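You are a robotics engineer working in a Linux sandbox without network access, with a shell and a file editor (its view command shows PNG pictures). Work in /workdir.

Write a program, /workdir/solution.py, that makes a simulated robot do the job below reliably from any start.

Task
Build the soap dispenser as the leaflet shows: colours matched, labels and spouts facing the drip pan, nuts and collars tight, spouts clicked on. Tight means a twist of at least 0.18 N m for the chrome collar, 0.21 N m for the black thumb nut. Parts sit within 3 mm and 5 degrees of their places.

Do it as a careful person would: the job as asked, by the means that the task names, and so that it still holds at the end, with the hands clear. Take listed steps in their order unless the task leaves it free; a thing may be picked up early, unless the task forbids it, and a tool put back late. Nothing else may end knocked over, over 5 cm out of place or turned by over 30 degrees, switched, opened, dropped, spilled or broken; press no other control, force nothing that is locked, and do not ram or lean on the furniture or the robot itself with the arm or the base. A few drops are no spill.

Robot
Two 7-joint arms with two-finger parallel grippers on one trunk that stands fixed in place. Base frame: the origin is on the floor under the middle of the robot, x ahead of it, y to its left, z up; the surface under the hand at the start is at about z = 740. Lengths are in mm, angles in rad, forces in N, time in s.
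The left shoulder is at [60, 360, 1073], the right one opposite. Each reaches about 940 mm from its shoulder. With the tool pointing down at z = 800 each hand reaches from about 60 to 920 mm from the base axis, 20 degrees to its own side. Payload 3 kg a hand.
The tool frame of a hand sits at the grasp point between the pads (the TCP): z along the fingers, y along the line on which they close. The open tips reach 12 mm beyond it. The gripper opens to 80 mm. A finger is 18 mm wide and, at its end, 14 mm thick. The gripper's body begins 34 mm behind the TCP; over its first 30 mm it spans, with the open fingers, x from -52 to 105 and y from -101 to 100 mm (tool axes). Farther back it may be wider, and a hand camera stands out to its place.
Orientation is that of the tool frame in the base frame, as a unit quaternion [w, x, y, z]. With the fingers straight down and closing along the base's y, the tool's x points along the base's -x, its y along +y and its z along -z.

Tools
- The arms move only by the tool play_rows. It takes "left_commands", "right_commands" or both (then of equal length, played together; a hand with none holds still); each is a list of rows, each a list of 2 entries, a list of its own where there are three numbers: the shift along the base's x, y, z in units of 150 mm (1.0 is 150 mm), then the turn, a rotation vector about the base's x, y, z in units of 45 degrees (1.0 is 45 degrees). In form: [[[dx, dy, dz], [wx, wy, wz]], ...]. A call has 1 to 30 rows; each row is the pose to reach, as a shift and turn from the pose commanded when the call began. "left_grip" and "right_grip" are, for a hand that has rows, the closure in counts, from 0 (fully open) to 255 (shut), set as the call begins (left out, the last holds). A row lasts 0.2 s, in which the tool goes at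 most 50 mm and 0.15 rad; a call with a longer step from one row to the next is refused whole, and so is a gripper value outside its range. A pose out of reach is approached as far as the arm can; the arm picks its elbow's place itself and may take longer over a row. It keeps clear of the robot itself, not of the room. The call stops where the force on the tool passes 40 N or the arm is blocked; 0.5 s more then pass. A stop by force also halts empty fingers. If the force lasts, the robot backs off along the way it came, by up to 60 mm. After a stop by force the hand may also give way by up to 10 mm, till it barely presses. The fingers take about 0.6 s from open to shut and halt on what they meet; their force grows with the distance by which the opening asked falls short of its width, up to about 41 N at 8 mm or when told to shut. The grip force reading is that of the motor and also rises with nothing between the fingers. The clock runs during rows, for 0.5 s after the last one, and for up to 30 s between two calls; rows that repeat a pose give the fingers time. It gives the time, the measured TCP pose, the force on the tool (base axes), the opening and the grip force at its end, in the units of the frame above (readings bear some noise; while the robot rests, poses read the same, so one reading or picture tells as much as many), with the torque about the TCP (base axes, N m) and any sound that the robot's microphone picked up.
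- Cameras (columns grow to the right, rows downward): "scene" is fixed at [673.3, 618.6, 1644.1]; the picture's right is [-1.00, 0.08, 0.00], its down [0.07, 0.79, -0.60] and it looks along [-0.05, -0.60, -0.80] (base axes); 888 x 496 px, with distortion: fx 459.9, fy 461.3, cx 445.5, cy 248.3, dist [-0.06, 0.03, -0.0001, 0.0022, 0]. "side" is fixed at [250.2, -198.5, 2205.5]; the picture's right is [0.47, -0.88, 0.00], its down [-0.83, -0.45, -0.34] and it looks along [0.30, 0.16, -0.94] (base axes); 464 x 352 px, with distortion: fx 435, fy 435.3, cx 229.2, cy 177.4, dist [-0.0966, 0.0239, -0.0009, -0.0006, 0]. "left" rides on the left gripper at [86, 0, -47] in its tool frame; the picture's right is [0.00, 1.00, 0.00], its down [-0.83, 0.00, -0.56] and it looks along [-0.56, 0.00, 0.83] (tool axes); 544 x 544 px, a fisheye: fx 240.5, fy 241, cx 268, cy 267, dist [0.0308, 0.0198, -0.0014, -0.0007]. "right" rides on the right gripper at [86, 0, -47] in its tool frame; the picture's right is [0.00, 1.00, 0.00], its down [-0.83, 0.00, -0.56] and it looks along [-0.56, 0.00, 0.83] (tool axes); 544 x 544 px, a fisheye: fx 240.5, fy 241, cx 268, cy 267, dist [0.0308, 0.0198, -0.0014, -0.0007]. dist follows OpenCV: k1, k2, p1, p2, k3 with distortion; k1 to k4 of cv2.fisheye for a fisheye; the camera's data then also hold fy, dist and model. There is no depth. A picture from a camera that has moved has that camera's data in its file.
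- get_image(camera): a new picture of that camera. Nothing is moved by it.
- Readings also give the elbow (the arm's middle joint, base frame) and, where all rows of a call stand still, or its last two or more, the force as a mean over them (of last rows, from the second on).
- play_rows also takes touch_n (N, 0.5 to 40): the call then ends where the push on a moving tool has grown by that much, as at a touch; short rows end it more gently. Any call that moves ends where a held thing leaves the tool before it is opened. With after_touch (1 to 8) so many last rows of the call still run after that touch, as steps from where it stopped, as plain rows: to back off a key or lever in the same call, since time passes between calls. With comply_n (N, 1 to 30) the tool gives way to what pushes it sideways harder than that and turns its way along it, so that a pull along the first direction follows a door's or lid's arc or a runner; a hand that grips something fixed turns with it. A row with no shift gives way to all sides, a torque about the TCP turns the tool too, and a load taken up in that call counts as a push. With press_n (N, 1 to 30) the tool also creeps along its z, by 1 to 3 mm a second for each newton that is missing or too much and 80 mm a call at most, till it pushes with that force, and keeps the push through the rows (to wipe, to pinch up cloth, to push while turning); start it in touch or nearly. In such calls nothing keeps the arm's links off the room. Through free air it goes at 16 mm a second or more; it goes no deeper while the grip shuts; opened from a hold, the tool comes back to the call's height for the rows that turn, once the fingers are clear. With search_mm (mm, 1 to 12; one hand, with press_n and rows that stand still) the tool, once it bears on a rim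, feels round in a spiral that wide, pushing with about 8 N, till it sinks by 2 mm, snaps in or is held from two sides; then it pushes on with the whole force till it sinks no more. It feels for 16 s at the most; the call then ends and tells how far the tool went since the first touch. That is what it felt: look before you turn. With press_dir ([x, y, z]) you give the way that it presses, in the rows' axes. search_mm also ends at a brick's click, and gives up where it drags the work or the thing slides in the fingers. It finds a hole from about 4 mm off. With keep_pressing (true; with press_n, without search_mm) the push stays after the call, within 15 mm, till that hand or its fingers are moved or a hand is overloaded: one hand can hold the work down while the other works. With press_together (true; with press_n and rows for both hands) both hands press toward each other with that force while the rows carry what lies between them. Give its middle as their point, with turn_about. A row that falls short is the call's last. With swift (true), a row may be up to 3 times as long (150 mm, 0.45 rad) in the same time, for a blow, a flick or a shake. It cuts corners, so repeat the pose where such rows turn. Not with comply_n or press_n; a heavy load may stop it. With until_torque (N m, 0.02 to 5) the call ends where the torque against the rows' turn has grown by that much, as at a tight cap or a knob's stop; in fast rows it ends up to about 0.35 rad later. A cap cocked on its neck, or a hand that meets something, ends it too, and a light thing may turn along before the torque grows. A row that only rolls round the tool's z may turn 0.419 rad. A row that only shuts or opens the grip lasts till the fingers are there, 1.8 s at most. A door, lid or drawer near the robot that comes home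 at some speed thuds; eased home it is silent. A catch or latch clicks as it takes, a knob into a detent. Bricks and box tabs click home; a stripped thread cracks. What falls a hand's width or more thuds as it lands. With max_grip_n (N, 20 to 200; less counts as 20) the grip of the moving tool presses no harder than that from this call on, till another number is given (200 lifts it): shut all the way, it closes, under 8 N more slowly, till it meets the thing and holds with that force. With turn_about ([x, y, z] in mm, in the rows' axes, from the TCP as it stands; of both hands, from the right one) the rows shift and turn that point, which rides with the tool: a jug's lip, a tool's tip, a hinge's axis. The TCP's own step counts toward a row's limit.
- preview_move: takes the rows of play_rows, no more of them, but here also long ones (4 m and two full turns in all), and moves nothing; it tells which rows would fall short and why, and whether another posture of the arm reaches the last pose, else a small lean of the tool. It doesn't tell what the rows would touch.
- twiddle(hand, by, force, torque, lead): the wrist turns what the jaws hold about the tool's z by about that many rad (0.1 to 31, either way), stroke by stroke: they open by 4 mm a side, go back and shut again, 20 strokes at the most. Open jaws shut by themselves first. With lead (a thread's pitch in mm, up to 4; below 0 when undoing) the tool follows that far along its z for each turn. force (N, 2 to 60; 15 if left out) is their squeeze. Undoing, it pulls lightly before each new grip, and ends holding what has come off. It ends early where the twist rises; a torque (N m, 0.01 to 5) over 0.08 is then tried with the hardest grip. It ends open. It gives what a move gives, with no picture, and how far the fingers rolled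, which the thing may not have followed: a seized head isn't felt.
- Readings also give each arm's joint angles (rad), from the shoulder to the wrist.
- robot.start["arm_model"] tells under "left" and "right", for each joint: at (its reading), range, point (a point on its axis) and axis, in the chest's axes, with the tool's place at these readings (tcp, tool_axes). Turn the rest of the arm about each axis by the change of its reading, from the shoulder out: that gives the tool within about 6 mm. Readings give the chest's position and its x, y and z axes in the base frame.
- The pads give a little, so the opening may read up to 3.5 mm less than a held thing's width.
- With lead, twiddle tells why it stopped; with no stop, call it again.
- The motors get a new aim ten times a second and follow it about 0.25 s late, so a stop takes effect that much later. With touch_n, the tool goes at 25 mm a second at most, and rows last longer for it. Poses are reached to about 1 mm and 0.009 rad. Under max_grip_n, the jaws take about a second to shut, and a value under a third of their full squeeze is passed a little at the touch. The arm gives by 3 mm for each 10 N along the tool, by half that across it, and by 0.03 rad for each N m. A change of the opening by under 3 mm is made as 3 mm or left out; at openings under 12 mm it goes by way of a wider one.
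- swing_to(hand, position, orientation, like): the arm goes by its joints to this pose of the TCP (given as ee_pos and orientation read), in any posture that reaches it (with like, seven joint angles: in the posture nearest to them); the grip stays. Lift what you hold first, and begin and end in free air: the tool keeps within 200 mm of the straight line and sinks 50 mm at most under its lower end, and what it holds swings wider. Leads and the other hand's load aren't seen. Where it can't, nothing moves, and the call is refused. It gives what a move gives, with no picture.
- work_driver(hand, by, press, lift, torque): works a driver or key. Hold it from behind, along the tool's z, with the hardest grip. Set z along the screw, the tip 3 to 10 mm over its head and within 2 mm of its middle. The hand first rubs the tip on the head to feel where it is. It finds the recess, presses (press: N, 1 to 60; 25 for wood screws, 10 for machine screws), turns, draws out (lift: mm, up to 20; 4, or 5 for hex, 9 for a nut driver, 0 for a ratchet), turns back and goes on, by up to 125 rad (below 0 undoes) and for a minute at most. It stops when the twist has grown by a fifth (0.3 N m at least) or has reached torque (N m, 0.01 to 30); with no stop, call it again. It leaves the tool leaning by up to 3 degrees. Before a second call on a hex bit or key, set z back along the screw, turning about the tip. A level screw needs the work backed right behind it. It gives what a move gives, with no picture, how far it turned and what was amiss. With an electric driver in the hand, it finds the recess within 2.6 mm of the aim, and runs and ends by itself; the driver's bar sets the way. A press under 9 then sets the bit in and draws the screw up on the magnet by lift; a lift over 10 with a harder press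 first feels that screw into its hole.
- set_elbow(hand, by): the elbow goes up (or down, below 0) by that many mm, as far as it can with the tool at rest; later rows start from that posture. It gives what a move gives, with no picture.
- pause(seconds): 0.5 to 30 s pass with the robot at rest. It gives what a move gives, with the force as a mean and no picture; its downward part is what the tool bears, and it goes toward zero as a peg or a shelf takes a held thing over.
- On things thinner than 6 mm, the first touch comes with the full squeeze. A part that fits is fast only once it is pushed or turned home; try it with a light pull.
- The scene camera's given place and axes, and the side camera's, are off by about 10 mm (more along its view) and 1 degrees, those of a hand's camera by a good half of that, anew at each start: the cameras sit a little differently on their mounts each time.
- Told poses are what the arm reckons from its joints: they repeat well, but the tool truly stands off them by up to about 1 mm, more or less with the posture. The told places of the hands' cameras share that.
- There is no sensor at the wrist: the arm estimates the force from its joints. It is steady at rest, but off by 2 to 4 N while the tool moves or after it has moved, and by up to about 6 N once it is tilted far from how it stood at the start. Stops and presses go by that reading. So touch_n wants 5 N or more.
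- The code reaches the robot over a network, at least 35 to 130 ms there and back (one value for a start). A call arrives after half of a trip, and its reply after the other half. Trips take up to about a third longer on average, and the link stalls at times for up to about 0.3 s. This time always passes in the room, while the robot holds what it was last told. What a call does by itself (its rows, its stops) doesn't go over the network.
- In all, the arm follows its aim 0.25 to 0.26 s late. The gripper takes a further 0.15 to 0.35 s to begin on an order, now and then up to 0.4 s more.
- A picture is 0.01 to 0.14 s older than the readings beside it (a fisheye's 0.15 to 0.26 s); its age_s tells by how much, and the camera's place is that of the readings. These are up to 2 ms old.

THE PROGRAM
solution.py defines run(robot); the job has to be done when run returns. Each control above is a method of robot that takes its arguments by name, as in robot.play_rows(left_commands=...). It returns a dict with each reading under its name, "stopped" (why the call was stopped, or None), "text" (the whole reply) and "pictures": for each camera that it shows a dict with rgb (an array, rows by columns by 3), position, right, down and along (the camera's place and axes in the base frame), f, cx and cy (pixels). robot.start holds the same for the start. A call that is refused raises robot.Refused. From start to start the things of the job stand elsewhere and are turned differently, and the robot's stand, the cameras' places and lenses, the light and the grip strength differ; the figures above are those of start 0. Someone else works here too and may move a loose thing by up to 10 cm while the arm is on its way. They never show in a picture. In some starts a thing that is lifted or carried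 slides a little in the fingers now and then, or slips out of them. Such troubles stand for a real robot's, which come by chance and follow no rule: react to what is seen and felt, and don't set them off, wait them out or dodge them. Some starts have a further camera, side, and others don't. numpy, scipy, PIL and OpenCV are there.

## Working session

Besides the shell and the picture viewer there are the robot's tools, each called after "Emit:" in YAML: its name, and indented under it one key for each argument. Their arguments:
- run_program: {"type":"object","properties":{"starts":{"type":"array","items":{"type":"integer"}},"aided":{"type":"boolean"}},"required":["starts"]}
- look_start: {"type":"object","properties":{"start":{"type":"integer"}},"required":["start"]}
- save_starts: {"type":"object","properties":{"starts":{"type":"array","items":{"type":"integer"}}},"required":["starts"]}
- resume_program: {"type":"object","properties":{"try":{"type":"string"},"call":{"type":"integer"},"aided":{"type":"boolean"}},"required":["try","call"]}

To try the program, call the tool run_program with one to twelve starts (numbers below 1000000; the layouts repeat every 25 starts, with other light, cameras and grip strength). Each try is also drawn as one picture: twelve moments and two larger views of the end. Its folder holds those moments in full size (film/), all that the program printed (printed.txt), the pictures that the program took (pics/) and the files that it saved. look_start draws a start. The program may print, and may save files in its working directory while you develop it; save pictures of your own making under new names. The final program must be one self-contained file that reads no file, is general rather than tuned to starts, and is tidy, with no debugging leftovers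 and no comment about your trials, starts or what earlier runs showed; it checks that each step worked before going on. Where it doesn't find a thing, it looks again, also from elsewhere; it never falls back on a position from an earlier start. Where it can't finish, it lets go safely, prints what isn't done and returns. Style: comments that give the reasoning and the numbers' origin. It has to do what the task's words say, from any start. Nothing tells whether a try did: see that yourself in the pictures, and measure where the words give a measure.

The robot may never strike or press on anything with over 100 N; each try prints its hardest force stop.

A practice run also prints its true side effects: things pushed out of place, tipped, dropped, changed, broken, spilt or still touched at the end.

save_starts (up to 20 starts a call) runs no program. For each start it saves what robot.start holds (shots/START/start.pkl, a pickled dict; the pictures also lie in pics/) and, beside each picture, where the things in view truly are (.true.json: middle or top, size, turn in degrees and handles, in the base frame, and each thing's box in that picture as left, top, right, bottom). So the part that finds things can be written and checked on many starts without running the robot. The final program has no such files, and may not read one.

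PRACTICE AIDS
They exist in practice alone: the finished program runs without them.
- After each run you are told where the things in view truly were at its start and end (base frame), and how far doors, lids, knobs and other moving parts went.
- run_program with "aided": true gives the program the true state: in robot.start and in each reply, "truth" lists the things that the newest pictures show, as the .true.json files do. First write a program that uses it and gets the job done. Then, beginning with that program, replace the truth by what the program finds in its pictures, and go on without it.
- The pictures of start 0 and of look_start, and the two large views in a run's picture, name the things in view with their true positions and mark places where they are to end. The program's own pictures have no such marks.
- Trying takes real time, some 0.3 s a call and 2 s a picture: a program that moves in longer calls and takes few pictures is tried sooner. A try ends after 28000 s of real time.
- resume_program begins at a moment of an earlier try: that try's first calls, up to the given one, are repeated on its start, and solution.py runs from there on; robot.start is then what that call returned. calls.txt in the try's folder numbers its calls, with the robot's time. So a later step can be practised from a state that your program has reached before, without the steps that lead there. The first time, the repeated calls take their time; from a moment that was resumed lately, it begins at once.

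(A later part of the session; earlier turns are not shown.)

```bash
cd /workdir && cat src/50_plan.py
```

```text
# --------------------------------------------------------------------------------------------
# Planning: which hand takes a part how, and where it is set down on the way if need be.
# --------------------------------------------------------------------------------------------

HOVER = 65.0                 # over a grasp by this much, the hand's camera has the part in its middle
DESCENT = 20.0               # mm a row: in the 0.25 s that a stop takes, the arm's give then adds under 50 N


def grip(point, below, width, headings, most, spare=(16, 10), cost=0.0, rest=0, fine=90, aside=(0,), rolls=(0,)):
    """A family of grips on a part that rests in the given way.

    The pads meet at the point (in the part's frame) and reach no more than `below` under it. They
    close along y turned by a heading, and the tool leans about that line by up to `most`. The
    jaws open by `spare` more than the width. Only leans up to `fine` may fit the part into place.
    To get a part out of a corner, the pads may also stand aside (mm) or close askew (rolls).
    """
    return types.SimpleNamespace(**locals())


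ALONG_X, ALONG_Y = (90, 270), (0, 180)
ACROSS_ARM = (0, 20, 40, 140, 160, 180, 200, 220, 320, 340)
CORNER = dict(cost=2, fine=-1, aside=(0, -6, 6), rolls=(0, -12, 12))
GRIPS = {
    # The pan's wall is pinched: beside the tile slots there is no room for a finger outside it.
    "pan": [grip((-22, y, 9.5), 4.5, 2.5, ALONG_X, 42, (14,), abs(y) / 25) for y in (0, -35, 35)]
           + [grip((0, y, 9), 6, 47, ALONG_X, 42, cost=2, fine=-1) for y in (0, -35, 35)]
           + [grip((0, -93.5, 9.5), 4.5, 2.5, ALONG_Y, 42, (14,), 3, fine=-1)],
    # By its tab, with the finger tips over the rim of the pan that it goes into; or across its width.
    "grid": [grip((0, 0, 16), 4, 4, ALONG_X, 42, (12,))]
            + [grip((0, y, 5), below, 39, ALONG_X, 42, (12, 8), 2 + abs(y) / 30 + (below < 3), fine=-1)
               for y in (0, -25, 25, -50, 50, -75, 75) for below in (4, 1.5)],
    # By its ends, with the tips clear of the pocket's lip behind its slot. Pinched by its faces, it
    # would lean over between the pads.
    "tile": [grip((-2, 0, 22), 6, 44, ALONG_Y, 42, (12, 8)), grip((0, 0, 6), 6, 44, ALONG_Y, 56, (12, 8), rest=3, fine=-1),
             *(grip((0, 0, z), 1.5, 44, ALONG_Y, 56, (12, 8), 1, rest) for rest in (1, 2) for z in (21, 25))],
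    "flask": [grip((0, 0, 102), 9, 24, range(0, 360, 15), 63, (20, 12), 0.5, fine=42),
              grip((0, 0, 79), 8, 48, range(0, 360, 90), 49),
              *(grip((0, 0, z), 9, 48, range(0, 360, 90), 126, cost=1, fine=56) for z in (64, 35))],
    # Where it lies at the start, only fingers through two of its holes can lean far enough to reach it.
    "bar": [grip((0, y, 3), 2.7, 42, ALONG_X, 21, (14, 10), abs(y) / 18) for y in (0, -36, 36)]
           + [grip((0, -36, 2.5), below, 46, ALONG_Y, 28, (12,), 3, fine=-1) for below in (2.1, 5.5)],
    "nut": [grip((0, 0, 9), 6, 27, (0,), 49, fine=21), grip((0, 0, 9), 7, 27, ALONG_X, 42, rest=1, fine=-1),
            grip((0, 0, 9), 4.5, 27, (0,), 42, rest=2, fine=-1)],
    "pump": [grip((0, 0, 20), 7.5, 8, (0,), 42, (16,)), grip((0, 0, 24), 7, 8, ALONG_X, 49, (16,), 2, 1)],
    "collar": [grip((0, 0, 11), 6, 34, (0,), 49, fine=21)],
    # One that lies on its side is taken from the tip of its arm to its back, to turn it about that
    # arm, or by its ends, to bring it to where there is room for that.
    "spout": [grip((0, 0, 14), 7, 23.5, ACROSS_ARM, 42, fine=28)]
             + [grip((-22.9, 0, 15), 6.3, 69.3, ALONG_X, 49, (10.7,), rest=rest, fine=-1) for rest in (1, 2, 3)]
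             + [grip((0, 0, 11.5), below, 23, ALONG_Y, 21, cost=cost, rest=rest, fine=-1)
                for rest in (1, 2, 3) for below, cost in ((8, 0), (2, 1))]
             + [grip((0, 0, 18), 5, 23.5, ACROSS_ARM, 56, (9,), **CORNER),
                grip((-22.9, 0, 16), 5, 69.3, ALONG_X, 56, (10.7,), **CORNER),
                *(grip((x, 0, 17), 4, 7.6, ALONG_Y, 56, (9,), **CORNER) for x in (-30, -48))]}


class Grasps:
    """All ways to hold a kind of part: tool poses in the part's frame, and what goes with each."""

    def __init__(self, kind):
        rows, skin = [], kind.shape.solids.skin(2 if kind.radius < 45 else 3)
        for g in GRIPS[kind.name]:
            rest, shut = kind.rests[g.rest], hand_solids(g.width + 4)
            near = skin[np.linalg.norm(skin - g.point, axis=1) < 120]
            for towards, lean, aside in itertools.product(g.headings, range(-g.most, g.most + 1, 7), g.aside):
                R = turn(Y, lean) @ DOWN
                side = 1 if lean >= 0 else -1
                # From the finger's lowest corner the point lies up and, unless the finger stands
                # on that corner, inward.
                inward = -9 * side * np.cos(np.radians(2 * lean))
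                to_point = place(R, (-9 * side, 0, 12.25)) + g.below * Z + (inward + aside) * X
                if abs(lean) > 90:
                    to_point = 3 * R[:3, 2]
                at_point = inverse(rest) @ shift(place(rest, g.point)) @ turn(Z, towards)
                local = place(inverse(at_point @ shift(-to_point) @ R), near)
                if shut.only(slice(0, 4)).distance(local).min() > 0.2 and shut.only(slice(4, 8)).distance(local).min() > 2.5:
                    rows += [(at_point @ turn(X, roll) @ shift(-to_point) @ R, g.width, g.width + spare,
                              g.cost + (spare != g.spare[0]) + abs(aside) / 4 + abs(roll) / 5, abs(lean) <= g.fine)
                             for spare in g.spare for roll in g.rolls]
        self.T, self.width, self.opening, self.cost, self.fine = map(np.array, zip(*rows))
        n = kind.fold or 24
        self.spins = np.array([turn(Z, 360 * k / n) for k in range(n)])


class Planner:
    STAGE = 6.0              # a setting down costs as much as leaning the tool by 60 degrees more

    def __init__(self, world, arms):
        self.world, self.arms, self.grasps = world, arms, {}
        hand = hand_solids(0)
        parts = [hand.only([k]).skin(spacing) for k, spacing in enumerate((4.6, 7, 4.6, 7, 11.5, 11.5, 23, 11.5))]
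        self.points = np.concatenate(parts)
        self.fingers = sum(len(p) for p in parts[:4])
        # As the jaws open, a finger's inner face marks where it was and its outer face where it gets to.
        y = self.points[:, 1]
        self.side = np.concatenate([np.full(len(p), s) for p, s in zip(parts, (1, 1, -1, -1, 0, 0, 0, 0))])
        self.outer = np.clip(np.abs(y) / 14.5, 0, 1)
        self.ball = np.array([leaning(a, b) for a in range(0, 91, 18) for b in range(0, 360, 360 // (1 + a // 5))])

    def hand_points(self, arm, tools, width, opening):
        """Points on the hand, the wrist and the forearm's end for each tool pose; the fingers' come first."""
        local = np.repeat(self.points[None], len(tools), 0)
        width, opening = np.reshape(width, (-1, 1)), np.reshape(opening, (-1, 1))
        local[..., 1] += self.side * (width + self.outer * (opening - width)) / 2
        wrist = arm.posture(tools)[2][:, None]
        forearm = wrist + 120 * unit(arm.shoulder - wrist)
        return np.concatenate([local @ tools[:, :3, :3].transpose(0, 2, 1) + tools[:, None, :3, 3],
                               wrist + 72 * self.ball, forearm + 62 * self.ball], 1)

    def cost(self, arm, tools, width, opening, rise, relief):
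        """How awkward it is to bring the hand straight down to each tool pose; infinite if it can't be done."""
        cost = np.full(len(tools), np.inf)
        k = np.flatnonzero(arm.reaches(tools) & arm.reaches(raised(tools, rise)) & (tools[:, 2, 2] < -0.45))
        for k in np.array_split(k, len(k) // 200 + 1):
            points = self.hand_points(arm, tools[k], *(np.broadcast_to(w, len(tools))[k] for w in (width, opening)))
            fingers, body = points[:, :self.fingers], points[:, self.fingers:]
            clear = [(p[..., 2] - relief.at(p, margin)).min(1, initial=1e3) > over
                     for p, margin, over in ((fingers, 2, 0.1), (body, 4, 3), (fingers, 6, 0.1), (body, 12, 8))]
            length, degrees, _ = arm.posture(tools[k])
            awkward = (np.degrees(np.arccos(np.clip(-tools[k, 2, 2], -1, 1))) / 10 + 1.5 * ~clear[2] + 1.0 * ~clear[3]
                       + np.maximum(1 - length / 15, 0) + np.maximum(1.5 - degrees / 20, 0) + np.abs(arm.twist(tools[k])) / 300)
            cost[k] = np.where(clear[0] & clear[1], awkward, np.inf)
        return cost

    def ways(self, grasps, poses, rise, relief, wanted=True, letting_go=False):
        """For a part at any of the poses (pose, grasp, 4, 4): the least cost by arm and grasp, and
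        the pose that has it."""
        poses = np.broadcast_to(poses, (len(poses), len(grasps.T), 4, 4))
        opening = np.minimum(grasps.opening, grasps.width + 12) if letting_go else grasps.opening
        cost = np.full((len(self.arms), *poses.shape[:2]), np.inf)
        for a, arm in enumerate(self.arms):
            g = np.flatnonzero(np.broadcast_to(wanted, (len(self.arms), len(grasps.T)))[a])
            if len(g):
                tools = (poses[:, g] @ grasps.T[g]).reshape(-1, 4, 4)
                widths = (np.tile(w[g], len(poses)) for w in (grasps.width, opening))
                cost[a][:, g] = self.cost(arm, tools, *widths, rise, relief).reshape(len(poses), -1)
        return cost.min(1) + grasps.cost, poses[cost.argmin(1), np.arange(len(grasps.T))]

    @staticmethod
    def rise(part, T, relief):
        """How far a part has to come up from this pose to be free of what is round it."""
        skin = place(T, part.kind.skin)
        return max((relief.at(skin, 4) - skin[:, 2]).max(), 5)

    def spots(self, part, rest, relief, away):
        """Free places on the mat for a part that rests so, where both hands get at it best, each
        with a cost for being cramped or near the points in `away`. What can't stand goes into a holder."""
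        if rest[2, 2] > 0.9 and not part.kind.stands:
            return [(T @ turn(Z, yaw), 0) for T in self.world.holders(part) for yaw in (0, 180)]
        mat = self.world.mat.T
        room = Relief(Solids(), cv2.distanceTransform((np.abs(relief.z - mat[2, 3]) < 0.5).astype(np.uint8), cv2.DIST_L2, 3))
        centres = place(mat, np.stack(np.meshgrid(np.arange(-145, 60, 8.0), np.arange(-370, 371, 16.0), [0.0]), -1).reshape(-1, 3))
        # The hand's body reaches about 100 mm to each side of what it takes.
        near = np.maximum(150 - np.linalg.norm(centres[:, None, :2] - np.reshape(away, (-1, 3))[:, :2], axis=2).min(1, initial=150), 0)
        farther_arm = np.max([np.linalg.norm((centres - arm.shoulder)[:, :2], axis=1) for arm in self.arms], axis=0)
        rest = shift(-place(rest, part.kind.middle) * [1, 1, 0]) @ rest
        outline = place(rest, part.kind.skin[::len(part.kind.skin) // 120 + 1])
        yaws = np.arange(0, 360 if rest[2, 2] ** 2 < 0.99 else 360 / part.kind.fold if part.kind.fold else 1, 30)
        found = []
        for yaw in yaws + heading(mat[:3, 0]):
            free = room.at(centres[:, None] + place(turn(Z, yaw), outline)).min(1)
            merit = np.where(free > 5 + part.kind.radius / 25, 3 * np.minimum(free, 30) - np.maximum(farther_arm, 740) - 10 * near, -np.inf)
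            for _ in range(3 if len(yaws) > 6 else 6):
                k = merit.argmax()
                if merit[k] > -np.inf:
                    found.append((shift(centres[k]) @ turn(Z, yaw) @ rest, max(1.5 - free[k] / 14, 0) + near[k] / 10))
                merit[np.linalg.norm(centres - centres[k], axis=1) < 70] = -np.inf
        return found

    @staticmethod
    def tipped(kind, grasps, T, degrees):
        """The part at a pose, tipped about each grasp's closing line and standing on its edge."""
        R = np.zeros((len(grasps.T), 4, 4)) + np.eye(4)
        R[:, :3, :3] = Rotation.from_rotvec(grasps.T[:, :3, 1] * np.radians(degrees)).as_matrix()
        poses = T @ shift(kind.middle) @ R @ shift(-kind.middle)
        skin = kind.skin[::len(kind.skin) // 300 + 1]
        poses[:, 2, 3] = place(T, skin)[:, 2].min() - (poses[:, 2, :3] @ skin.T).min(1)
        return poses

    def take(self, part, relief):
        """The grasps of a part's kind, and their costs and the part's pose for taking it where it is."""
        if part.kind not in self.grasps:
            self.grasps[part.kind] = Grasps(part.kind)
        grasps, rise = self.grasps[part.kind], max(self.rise(part, part.T, relief) + 20, HOVER)
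        return grasps, *self.ways(grasps, (part.T @ grasps.spins)[:, None], rise, relief)

    def plan(self, part, goal, aside=False, away=()):
        """The next move that brings a part towards its goal, or None. With `aside`, it is to be
        set down on the mat in any case."""
        kind, relief = part.kind, self.world.relief(part)
        grasps, take, start = self.take(part, relief)
        for T in part.misses:
            take += 4 * (np.abs(start @ grasps.T - T)[..., :3, :3].max((-1, -2)) < 0.3)
        if not np.isfinite(take).any():
            return None
        fit_in, to = self.ways(grasps, (goal @ grasps.spins)[:, None], self.rise(part, goal, relief) + 20, relief, grasps.fine, True)
        set_down, down_at = np.full(take.shape, np.inf), to.copy()
        direct = np.inf if aside else fit_in
        # Costs are worked out backwards from the goal: by way of one place on the mat, and failing
        # that by way of two. A part let go of on its edge, tipped by up to 24 degrees, falls onto its foot.
        upright, plain = kind.rests[:1], grasps.cost < 2
        lying = [rest for rest in kind.unheld if rest[2, 2] < 0.75]
        for rests, more in ((upright, False), (upright, plain), (lying if part.T[2, 2] < 0.75 else upright, False)):
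            if (take + direct).min() < self.STAGE + 2 or np.isfinite(take + set_down).any():
                break
            onward = np.minimum(fit_in, set_down)
            stages = [(crowded + self.STAGE + (self.ways(grasps, (T @ grasps.spins)[:, None], HOVER, relief, np.isfinite(onward))[0]
                                               + onward).min(), T) for rest in rests for T, crowded in self.spots(part, rest, relief, away)]
            for value, T in sorted(stages, key=lambda stage: stage[0])[:30]:
                turned_over = part.T[2, :3] @ T[2, :3] < 0.75 and kind.fold or part.T[2, 2] < 0.75 <= T[2, 2]
                for tip in (0, -12, 12, -24, 24) if turned_over and (kind.stands or T[2, 2] < 0.75) else (0,):
                    if np.isfinite(value):
                        poses = np.array([self.tipped(kind, grasps, S, tip) for S in T @ grasps.spins])
                        cost, at = self.ways(grasps, poses, HOVER, relief, np.isfinite(take) | more, True)
                        cost += value + abs(tip) / 8
                        better = cost < set_down
                        set_down[better], down_at[better] = cost[better], at[better]
        total = take + np.minimum(direct, set_down)
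        a, g = np.unravel_index(total.argmin(), total.shape)
        if not np.isfinite(total[a, g]):
            return None
        final = not aside and fit_in[a, g] <= set_down[a, g]
        return types.SimpleNamespace(arm=self.arms[a], start=start[a, g], grasp=grasps.T[g], width=grasps.width[g],
                                     opening=grasps.opening[g], to=(to if final else down_at)[a, g], final=final, cost=total[a, g])

    def push(self, arm, part):
        """Tool poses to begin and end a push on a small part with the tube of the pump in hand,
        which reaches where the hand's body has no room. It goes away from what is tall. Or None."""
        world, pump, skin = self.world, arm.part.kind.skin, place(part.T, part.kind.skin)
        with_it, without, floor = world.relief(), world.relief(part), skin[:, 2].min()
        room = Relief(Solids(), cv2.distanceTransform((without.z < floor + 45).astype(np.uint8), cv2.DIST_L2, 5))
        foot = skin[skin[:, 2] < floor + 8]
        # The tube's end stays 5 mm over the ground: pushed that low, the part slides and doesn't tip.
        centre = np.r_[foot[:, :2].mean(0), floor + 5 - pump[:, 2].min()]
        clear = lambda points, relief: (points[..., 2] > relief.at(points, 2)).all()
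        pushes = []
        for way in (leaning(90, towards) for towards in range(0, 360, 6)):
            start, steps = centre - 17.5 * way, np.linspace(0, 32, 9)[:, None, None] * way
            if clear(pump + start, with_it) and clear(pump + start + steps, without) and clear(foot + 2 * Z + steps, without):
                pushes.append((room.at(centre + 30 * way) - 8 * way[0], start, start + 35 * way))
        holds = np.array([turn(Z, spin) @ inverse(arm.hold) for spin in range(0, 360, 15)])
        for _, *ends in sorted(pushes, key=lambda push: -push[0]):
            cost = sum(self.cost(arm, shift(end) @ holds, arm.width, arm.width, 45, with_it) for end in ends)
            if np.isfinite(cost).any():
                return [shift(end) @ holds[cost.argmin()] for end in ends]
        return None

    def route(self, arm, B, load=None, lowest=0.0):
        """Rows to a tool pose: straight up, across at the lowest height that clears everything by
        15 mm, and straight down. The load is points in the tool's frame."""
        A, relief = arm.pose, self.world.relief()
        tops = [raised(T, max(lowest - T[2, 3], 0)) for T in (A, B)]
        for _ in range(6):
            tops = [arm.drawn_in(T) for T in tops]
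            across = arm.sweep(*tops)
            fine = np.array([tops[0]] + [T for a, b in zip([tops[0]] + across, across) for T in between(a, b, 14, 4)])
            points = self.hand_points(arm, fine, arm.gap, 80 if load is None else arm.gap)
            if load is not None:
                points = np.concatenate([points, load @ fine[:, :3, :3].transpose(0, 2, 1) + fine[:, None, :3, 3]], 1)
            lack = (relief.at(points, 12) + 15 - points[..., 2]).max(1)
            if lack.max() < 1:
                break
            level = (fine[:, 2, 3] + lack)[lack > 0].max()
            tops = [raised(T, max(level - T[2, 3], 0)) for T in tops]
        if load is not None:
            # A load rises only where it has to, by a slope that ends a good row early: if it slips,
            # it has less far to fall.
            need, k = np.maximum(fine[:, 2, 3] + lack, lowest), np.arange(len(fine))
            need = (need - 14 * np.maximum(np.abs(k[:, None] - k) - 4, 0)).max(1)
            need[0], need[-1] = max(need[0], A[2, 3]), max(need[-1], B[2, 3])
            need = np.minimum(np.maximum.accumulate(need), np.maximum.accumulate(need[::-1])[::-1])
            fine = [arm.drawn_in(raised(T, min(z - T[2, 3], 0))) for T, z in zip(fine, need)]
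            tops, across = [fine[0], fine[-1]], arm.pace(fine)
        # A row is repeated at each corner, or the arm would cut it.
        up = between(A, tops[0]) + tops[:1] if apart(A, tops[0])[0] > 2 else []
        down = tops[1:] + between(tops[1], B, DESCENT) if apart(B, tops[1])[0] > 0.01 else []
        return up + across + down
```

```bash
cd /workdir && cat src/60_job.py
```

```text
# --------------------------------------------------------------------------------------------
# The job.
# --------------------------------------------------------------------------------------------

TOUCH = 6.0                  # N: over the 4 N by which the force reading errs in a move


class Job(Scout):
    def steps(self):
        """Give each part its place. Returns the parts in the leaflet's order."""
        w = self.world
        by_side = lambda parts: sorted(parts, key=lambda part: 0 if part.T is None else -part.T[1, 3])
        steps = [(w.pan, w.base, (-70, 0, 0)), (w.grid, w.pan, (0, 0, 3.8)),
                 *((tile, w.base, (-35, tile.y, 0)) for tile in w.tiles),
                 *((flask, w.base, (0, flask.y, 0)) for flask in w.flasks), (w.bar, w.base, (0, 0, 90.5)),
                 *((nut, w.base, (0, y, 95.5)) for nut, y in zip(by_side(w.nuts), (POSTS, -POSTS))),
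                 *((part, flask, (0, 0, z)) for parts, z in ((by_side(w.pumps), 111), (by_side(w.collars), 99), (w.spouts, 131))
                   for part, flask in zip(parts, w.flasks))]
        for part, host, offset in steps:
            part.host, part.on_host = host, shift(offset)
        return [part for part, _, _ in steps]

    def build(self):
        world = self.world
        self.begin()
        if self.missing():                 # what stands where isn't known could be knocked over
            self.search_table(self.survey())
        self.find(world.base)
        world.base.placed = True
        order = self.steps()
        # The step that is due is always the first one not done, so what gets knocked out is put back.
        for _ in range(len(order) + 6):
            to_come = [part for part in order if not part.done]
            if to_come:
                self.bring(to_come[0], to_come)
            else:
                points = np.concatenate([place(part.T, part.shape.edges[::len(part.shape.edges) // 4, :3]) for part in order])
                self.confirm([world.base, *order], self.look_round(points, 4, (HIGH + 45, HIGH + 90)))
                if all(part.done for part in order):
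                    return

    def bring(self, part, to_come=(), away=()):
        """Put a part in its place and make it fast, in as many moves as that takes. Given points
        to keep away from, only set it aside."""
        troubles = []
        for _ in range(20):
            try:
                if self.advance(part, to_come, away):
                    return
            except (Trouble, self.robot.Refused) as trouble:
                print(f"{part.name}: {trouble}")
                self.let_go()
                troubles.append(type(trouble))
                if len(troubles) == 8 or troubles.count(Missing) == 2:
                    break
        raise Trouble(f"the {part.name} could not be put in its place")

    def advance(self, part, to_come, away):
        """Do the next thing that a part needs. Returns whether that was the last."""
        self.find(part)
        if not part.upright and not part.inspected:
            self.inspect(part)
        if part.faces is not None and not len(away):
            self.look_for_label(part)
        # A part that only fell into its place may be caught just over it: it is put in anew.
        part.placed = part.placed or (part.fitted and part.sits)
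        if part.placed:
            if not part.done:
                self.tighten(part)
            return True
        if part.kind.name in ("flask", "pump"):                  # these are what gets in the hand's way
            self.make_room(to_come)
        # What leans is set on its foot first, and so is a part whose label is still hidden.
        move = self.next_move(part, len(away) or part.faces is not None or (part.kind.stands and not part.upright), away)
        if not move:
            return False
        try:
            if not self.approach(part, move):
                return False
            self.pick(part, move)
            if move.final:
                self.rake(move.arm, to_come)
                self.fit_in(part, move)
            else:
                self.set_down(move.arm, move.to)
        except (Trouble, self.robot.Refused) as trouble:
            if not isinstance(trouble, Slip):                    # another grip may do better
                part.misses.append(move.start @ move.grasp)
            raise
        return len(away) > 0 or part.done

    # ---- Making room

    def effort(self, part, *without):
        """How awkward it is to take a part where it is; infinite if it can't be done."""
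        return self.planner.take(part, self.world.relief(part, *without))[1].min()

    def make_room(self, to_come):
        """Set aside now what the hand could no longer get at when its turn comes."""
        for k, part in enumerate(to_come[1:], 1):
            if part.T is None and part.last is not None:
                self.review(place(part.last, part.kind.middle))
            if part.T is not None:
                with self.world.supposing({other: other.seat for other in to_come[:k]}):
                    shut_in = np.isinf(self.effort(part))
                if shut_in and self.planner.plan(part, part.seat, True, [part.middle]):
                    self.bring(part, away=[part.middle])

    def next_move(self, part, aside, away):
        """A move for the part; if there is none, a loose part that is in the way is set aside first."""
        move = self.planner.plan(part, part.seat, aside, away)
        if move:
            return move
        near = sorted(self.world.loose(part), key=lambda other: other.solids.distance(part.middle[None])[0])[:5]
        for group in [[other] for other in near] + [near[:2], near[:3], near]:
            with self.world.supposing(dict.fromkeys(group)):
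                freed = self.planner.plan(part, part.seat, aside, away)
            for other in group if freed else ():
                needed = np.concatenate([place(T, part.kind.skin[::len(part.kind.skin) // 20]) for T in (part.T, freed.to)])
                if self.planner.plan(other, other.seat, True, needed):
                    self.bring(other, away=needed)
                    return None
        part.ghosts.append(part.middle)
        part.lose()
        raise Trouble("no hand can get at it")

    def rake(self, arm, to_come):
        """With a pump in hand, push out into the open what stands in too tight a nook for a hand."""
        world = self.world
        for part in world.loose() if arm.part in world.pumps else ():
            if part in to_come and part.kind.radius < 45 and np.isinf(self.effort(part, *world.loose())):
                for _ in range(6):
                    push = self.effort(part, *world.loose()) > 7 and self.planner.push(arm, part)
                    if not push:
                        break
                    self.travel(arm, raised(push[0], 35))
                    if self.lower(arm, push[0], 1.5) < 3:
                        arm.line(push[1], 5, touch_n=TOUCH)
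                    arm.line(raised(arm.pose, 45), DESCENT, rest=2)
                    if not arm.holding:
                        raise Slip()
                    view = self.look(arm)
                    self.check_hold(arm, view)
                    self.inspect(part, [view])

    # ---- Taking

    def lower(self, arm, T, enough):
        """Go straight down towards a pose until a touch. Returns how far over it the hand ends. The
        force reading can err by as much as a touch, so one that comes too early is tried again."""
        for _ in range(5):
            before = arm.pose[2, 3]
            stopped = arm.line(T, 5, touch_n=TOUCH)
            short = arm.pose[2, 3] - T[2, 3]
            if arm.part and not arm.holding:
                raise Slip()
            if not stopped and short > 1.5:                      # it bears on something: ease off
                arm.play([raised(arm.pose, short - 0.5)])
            if not stopped or short <= enough or before - arm.pose[2, 3] < 0.8:
                break
        return short

    def approach(self, part, move):
        """Go over the part and look again. Returns whether the planned move still holds."""
        view = self.look(move.arm, raised(move.start @ move.grasp, HOVER), move.opening)
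        evidence, T = self.world.refine(part, part.T, [view], FLAT, CLOSE_UP)
        if part.kind.fold == 0 and part.upright:                 # a round part keeps the turn it was given
            T = shift(T[:3, 3] - part.T[:3, 3]) @ part.T
        if not part.inspected and (evidence < 1.2 * part.kind.seen or part.off(T) > 3):
            self.inspect(part)
            return False
        # One picture tells distance and turn poorly; the earlier ones make up for that. If it was
        # seen a moment ago and shows little from here, the fingers hide it.
        if evidence > part.kind.seen:
            T = self.world.refine(part, part.T, [view, *part.views], FLAT, CLOSE_UP)[1]
            if part.kind.fold == 0 and part.upright:
                T = shift(T[:3, 3] - part.T[:3, 3]) @ part.T
            moved, move.start, part.T = part.off(T), T @ inverse(part.T) @ move.start, T
            return moved < 3.5
        return True

    def pick(self, part, move):
        arm, tool = move.arm, move.start @ move.grasp
        arm.width, rise = move.width, self.planner.rise(part, part.T, self.world.relief(part)) + 10
        arm.line(raised(tool, HOVER - 8))
        blocked = self.lower(arm, tool, 1.5) > 2.5
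        if not blocked:
            arm.grip(0, max_grip_n=200)
        if blocked or not arm.holding:
            gap = arm.gap
            arm.grip(move.opening)
            arm.line(raised(arm.pose, HOVER), DESCENT)
            part.ghosts.append(part.middle)
            part.lose()
            raise Trouble("the hand met something on its way down" if blocked else f"the jaws shut to {gap} mm, not {move.width}")
        # The pads centre the part and square it up; along them it stays as it was seen.
        x, _, z, _, tip, _ = unscrew(inverse(arm.pose) @ tool)
        arm.part, arm.hold, arm.origin = part, screw(np.array([x, 0, z, 0, tip, 0])) @ inverse(move.grasp), move.start
        part.last, part.T, part.fitted, part.turned, part.ghosts = part.T, None, False, 0.0, []
        arm.line(raised(arm.pose, rise), DESCENT)
        if not arm.holding:
            raise Slip()

    # ---- Putting

    def check_hold(self, arm, view):
        """A part may have slid down or tipped between the pads, and a spout may have turned."""
        part, T = arm.part, arm.pose @ arm.hold
        closing = arm.pose[:3, 1]
        axes = np.transpose([unit(np.cross(closing, Z)), closing, unit(np.cross(np.cross(closing, Z), closing))])
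        doubt = 0.7, 0.3, 4, 0.3, 5, 3 if part in self.world.spouts else 0.5
        evidence, seen = self.world.refine(part, T, [view], doubt, CLOSE_UP, axes)
        with self.world.supposing({part: T}):
            if part.off(seen) > 1.5 and evidence > max(self.world.evidence(part, T, [view]) + 0.1, part.kind.seen):
                arm.hold = inverse(arm.pose) @ seen

    def check_host(self, part, view):
        """Whether the place for a part is still about where it was. One picture doesn't tell the
        base's place better than the survey did, unless it has been pushed. A flask or the pan has
        play, and is fitted anew."""
        world = self.world
        evidence, T = world.refine_base([view])
        moved = np.linalg.norm(place(T @ inverse(world.base.T), part.seat[:3, 3]) - part.seat[:3, 3])
        if evidence > world.base.kind.seen and 3 < moved < 7:
            world.move(world.base, T)
        if part.host is not world.base:
            sign, T = world.refine(part.host, part.host.T, [view], (1, 1, 0.1, 0.1, 0.1, 1))
            world.move(part.host, T if sign > part.host.kind.seen else part.host.T)
        return evidence > 0.15 and moved < 7

    def release(self, arm):
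        """Open and rise straight. The part is taken to be where the hand held it."""
        part, T = arm.part, arm.pose @ arm.hold
        arm.grip(min(max(arm.width + 12, 13), 80))
        arm.part, part.T, part.views, part.inspected = None, T, [], False
        arm.line(arm.drawn_in(raised(arm.pose, HOVER)), DESCENT, rest=2)

    def set_down(self, arm, T):
        part = arm.part
        rise = self.planner.rise(part, T, self.world.relief()) + 20
        self.check_hold(arm, self.look(arm, raised(T @ inverse(arm.hold), rise)))
        tool = T @ inverse(arm.hold)
        arm.line(raised(tool, rise - 3))
        if abs(T[2, 2]) > 0.99 and not part.kind.stands:         # into a holder
            self.insert(arm, tool)
        else:
            self.lower(arm, raised(tool, -7), 10)
        short = arm.pose[2, 3] - tool[2, 3]
        self.release(arm)
        if abs(short) > 4 or not part.upright:
            # Let go of on its edge or on something else, it falls onto its nearest side.
            rest = part.kind.nearest_rest(part.T)
            part.T = about(part.middle, swing((part.T @ inverse(rest))[:3, 2], Z)) @ part.T
        part.T = raised(part.T, place(T, part.kind.skin)[:, 2].min() - place(part.T, part.kind.skin)[:, 2].min())

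    def insert(self, arm, tool):
        """Lower a part into its place; where it catches on the rim, feel or tap round the spot. It
        is in once it is well under the rim: it may have slid down a few mm in the fingers."""
        kind = arm.part.kind
        self.lower(arm, raised(tool, kind.entry + 3), 1)
        taps = [(0, 0)] + [(radius, 60 * k + 30 * ring) for ring, radius in enumerate((1.1, 2.2)) for k in range(6)]
        for radius, towards in taps:
            aim = shift(radius * leaning(90, towards)) @ tool
            if radius:
                arm.play([raised(arm.pose, 3), raised(aim, arm.pose[2, 3] + 3 - aim[2, 3])])
            over = self.lower(arm, raised(aim, -7), 9) - 7
            # Feeling round bears on the rim all the while, so it is only for parts that go into the base itself.
            if not radius and min(kind.entry / 2, 5) <= over < kind.entry + 5 and kind.name in ("pan", "tile", "nut"):
                arm.play([raised(arm.pose, 1)])
                arm.feel()
                over = arm.pose[2, 3] - tool[2, 3]
            if over < min(kind.entry / 2, 5) and arm.holding:
                return True
        return False

    def snap(self, arm, tool):
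        """Push a spout home. It takes about 12 N, by which the arm gives some 7 mm."""
        self.lower(arm, raised(tool, arm.part.kind.entry + 3), 1)
        for depth in (8, 12):
            arm.play(between(arm.pose, raised(tool, -depth), 3) + [raised(tool, -depth), raised(tool, -depth / 2), tool], touch_n=24)
            arm.part.tight = "snap" in self.readings["heard"]
            if arm.part.tight or arm.pose[2, 3] > tool[2, 3] + 6:
                break
        return arm.part.tight

    def fit_in(self, part, move):
        arm, spin = move.arm, inverse(part.seat) @ move.to
        rise = self.planner.rise(part, part.seat, self.world.relief()) + 18
        view = self.look(arm, raised(part.seat @ spin @ inverse(arm.hold), rise))
        self.check_hold(arm, view)
        with self.world.supposing({part: arm.pose @ arm.hold}):                  # it hides what is behind it
            as_known = self.check_host(part, view)
        if as_known or part.retried:
            tool = part.seat @ spin @ inverse(arm.hold)
            arm.line(raised(tool, rise - 4))
            if self.snap(arm, tool) if part in self.world.spouts else self.insert(arm, tool):
                self.release(arm)
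                part.fitted = True
                return self.verify(part, [self.look(arm)])
            arm.line(raised(tool, rise), DESCENT)
        self.let_go()
        self.measure_hosts(part)
        part.retried = True
        raise Trouble("it does not go in" if as_known else "its place is not as it was seen before")

    def verify(self, part, views):
        """See that a part sits in its place: from over it and, where that leaves a doubt, from all round."""
        world, part.T = self.world, part.seat
        evidence, T = world.refine(part, part.seat, views, SNUG)
        if evidence < part.kind.seen:
            views = self.close_ups(part)
            evidence, T = world.refine(part, part.seat, views, SNUG)
            if evidence < 0.8 * part.kind.seen and not part.tight:
                part.lose()
                raise Trouble("it does not sit in its place")
        part.T = T
        if part.kind.label is not None:
            if world.label_shares(part, views)[0, 1] < 0.15:
                views = self.look_at_face(part, part.T)
            bare, weight = world.label_shares(part, views)[0]
            if weight > 0.08 and bare > 0.26 * weight:
                part.lose()
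                raise Trouble("its label is not in front")
        part.placed = True

    def let_go(self):
        """After trouble: put back what is still held, and note what is not."""
        for arm in self.arms:
            part = arm.part
            if part and arm.holding:
                try:
                    self.set_down(arm, arm.origin)
                except (Trouble, self.robot.Refused) as trouble:
                    print(f"{part.name}: {trouble}")
            if arm.part:
                self.release(arm)
                part.lose()

    # ---- Screwing

    def stroke(self, arm, thread, most, test):
        """Shut on a threaded part, turn it by up to so much, and let go. Returns how far the hand
        turned and the twist (N m) that the part held against it in the end, or None for no part."""
        start, arm.width = arm.twist(arm.pose), thread.width
        # At this squeeze the pads slip at some 0.6 N m: well over what is asked, and no thread strips.
        arm.grip(0, max_grip_n=25)
        found = arm.holding
        if found and not test:
            arm.roll(most, 20, thread.pitch, until_torque=0.35)
        if found:
            arm.roll(12, 3, thread.pitch)
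        turned, torque, joint = start - arm.twist(arm.pose), arm.read("ft_torque")[2], arm.read("joint angles")[6]
        arm.grip(thread.width + 10)
        # The torque reading is rough. The wrist gives by 0.03 rad for each N m, and how far it
        # springs back as the jaws open tells the twist better.
        twist = 0.25 * (torque - arm.read("ft_torque")[2]) + 0.75 * arm.side * (joint - arm.read("joint angles")[6]) / 0.03
        return (turned, twist) if found else None

    def tighten(self, part):
        """Turn a nut or a collar, stroke by stroke, until it holds against the fingers twice running."""
        thread = THREADS[part.kind.name]
        aim, full = tool_at(place(part.seat, (0, 0, thread.height - thread.sink))), 360 * thread.sink / thread.pitch
        arm = max(self.arms, key=lambda arm: arm.posture(aim)[0])
        first = arm.side * np.degrees(arm.last_joint.mean()) + 125
        tool = aim @ turn(Z, arm.twist(aim) - first)
        self.look(arm, arm.drawn_in(raised(tool, HOVER - 15)), thread.width + 12)
        found, held = self.lower(arm, tool, 1.5) < 2.5, 0
        while found and held < 2 and part.turned < full + 900:
            at = first - arm.twist(arm.pose)
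            if at > 200:
                arm.roll(-at, 23, thread.pitch)
                at = 0
                if apart(arm.pose, tool)[0] > 0.8:
                    arm.play([tool])
            if found := self.stroke(arm, thread, 235 - at, held):
                part.turned, held = part.turned + found[0], held + 1 if found[1] > 0.8 * thread.twist else 0
        # One that binds before its thread is run down is cocked, and is taken off again.
        part.tight = held == 2 and part.turned > 0.6 * full
        if found and not part.tight:
            self.readings.update(self.robot.twiddle(hand=arm.name, by=-np.radians(min(part.turned, full) + 90), lead=-thread.pitch))
            arm.grip(thread.width + 10)
            part.fitted = False
        arm.line(arm.drawn_in(raised(arm.pose, HOVER - 15)), DESCENT)
        if not part.tight:
            part.lose()
            self.measure_hosts(part)
            raise Trouble("it does not run down its thread" if found else "the fingers do not find it on its thread")
        part.T = part.seat


def run(robot):
    cv2.setNumThreads(1)
    job = Job(robot)
    try:
        job.build()
    except (Trouble, robot.Refused) as trouble:
        print(f"Stopped: {trouble}.")
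        job.let_go()
    for arm in job.arms:
        with contextlib.suppress(Trouble, robot.Refused):
            job.park(arm)
    undone = [part.name for part in job.world.parts if not part.done and part is not job.world.leaflet]
    print("Not done: " + ", ".join(undone) + "." if undone else "The dispenser is built.")
```

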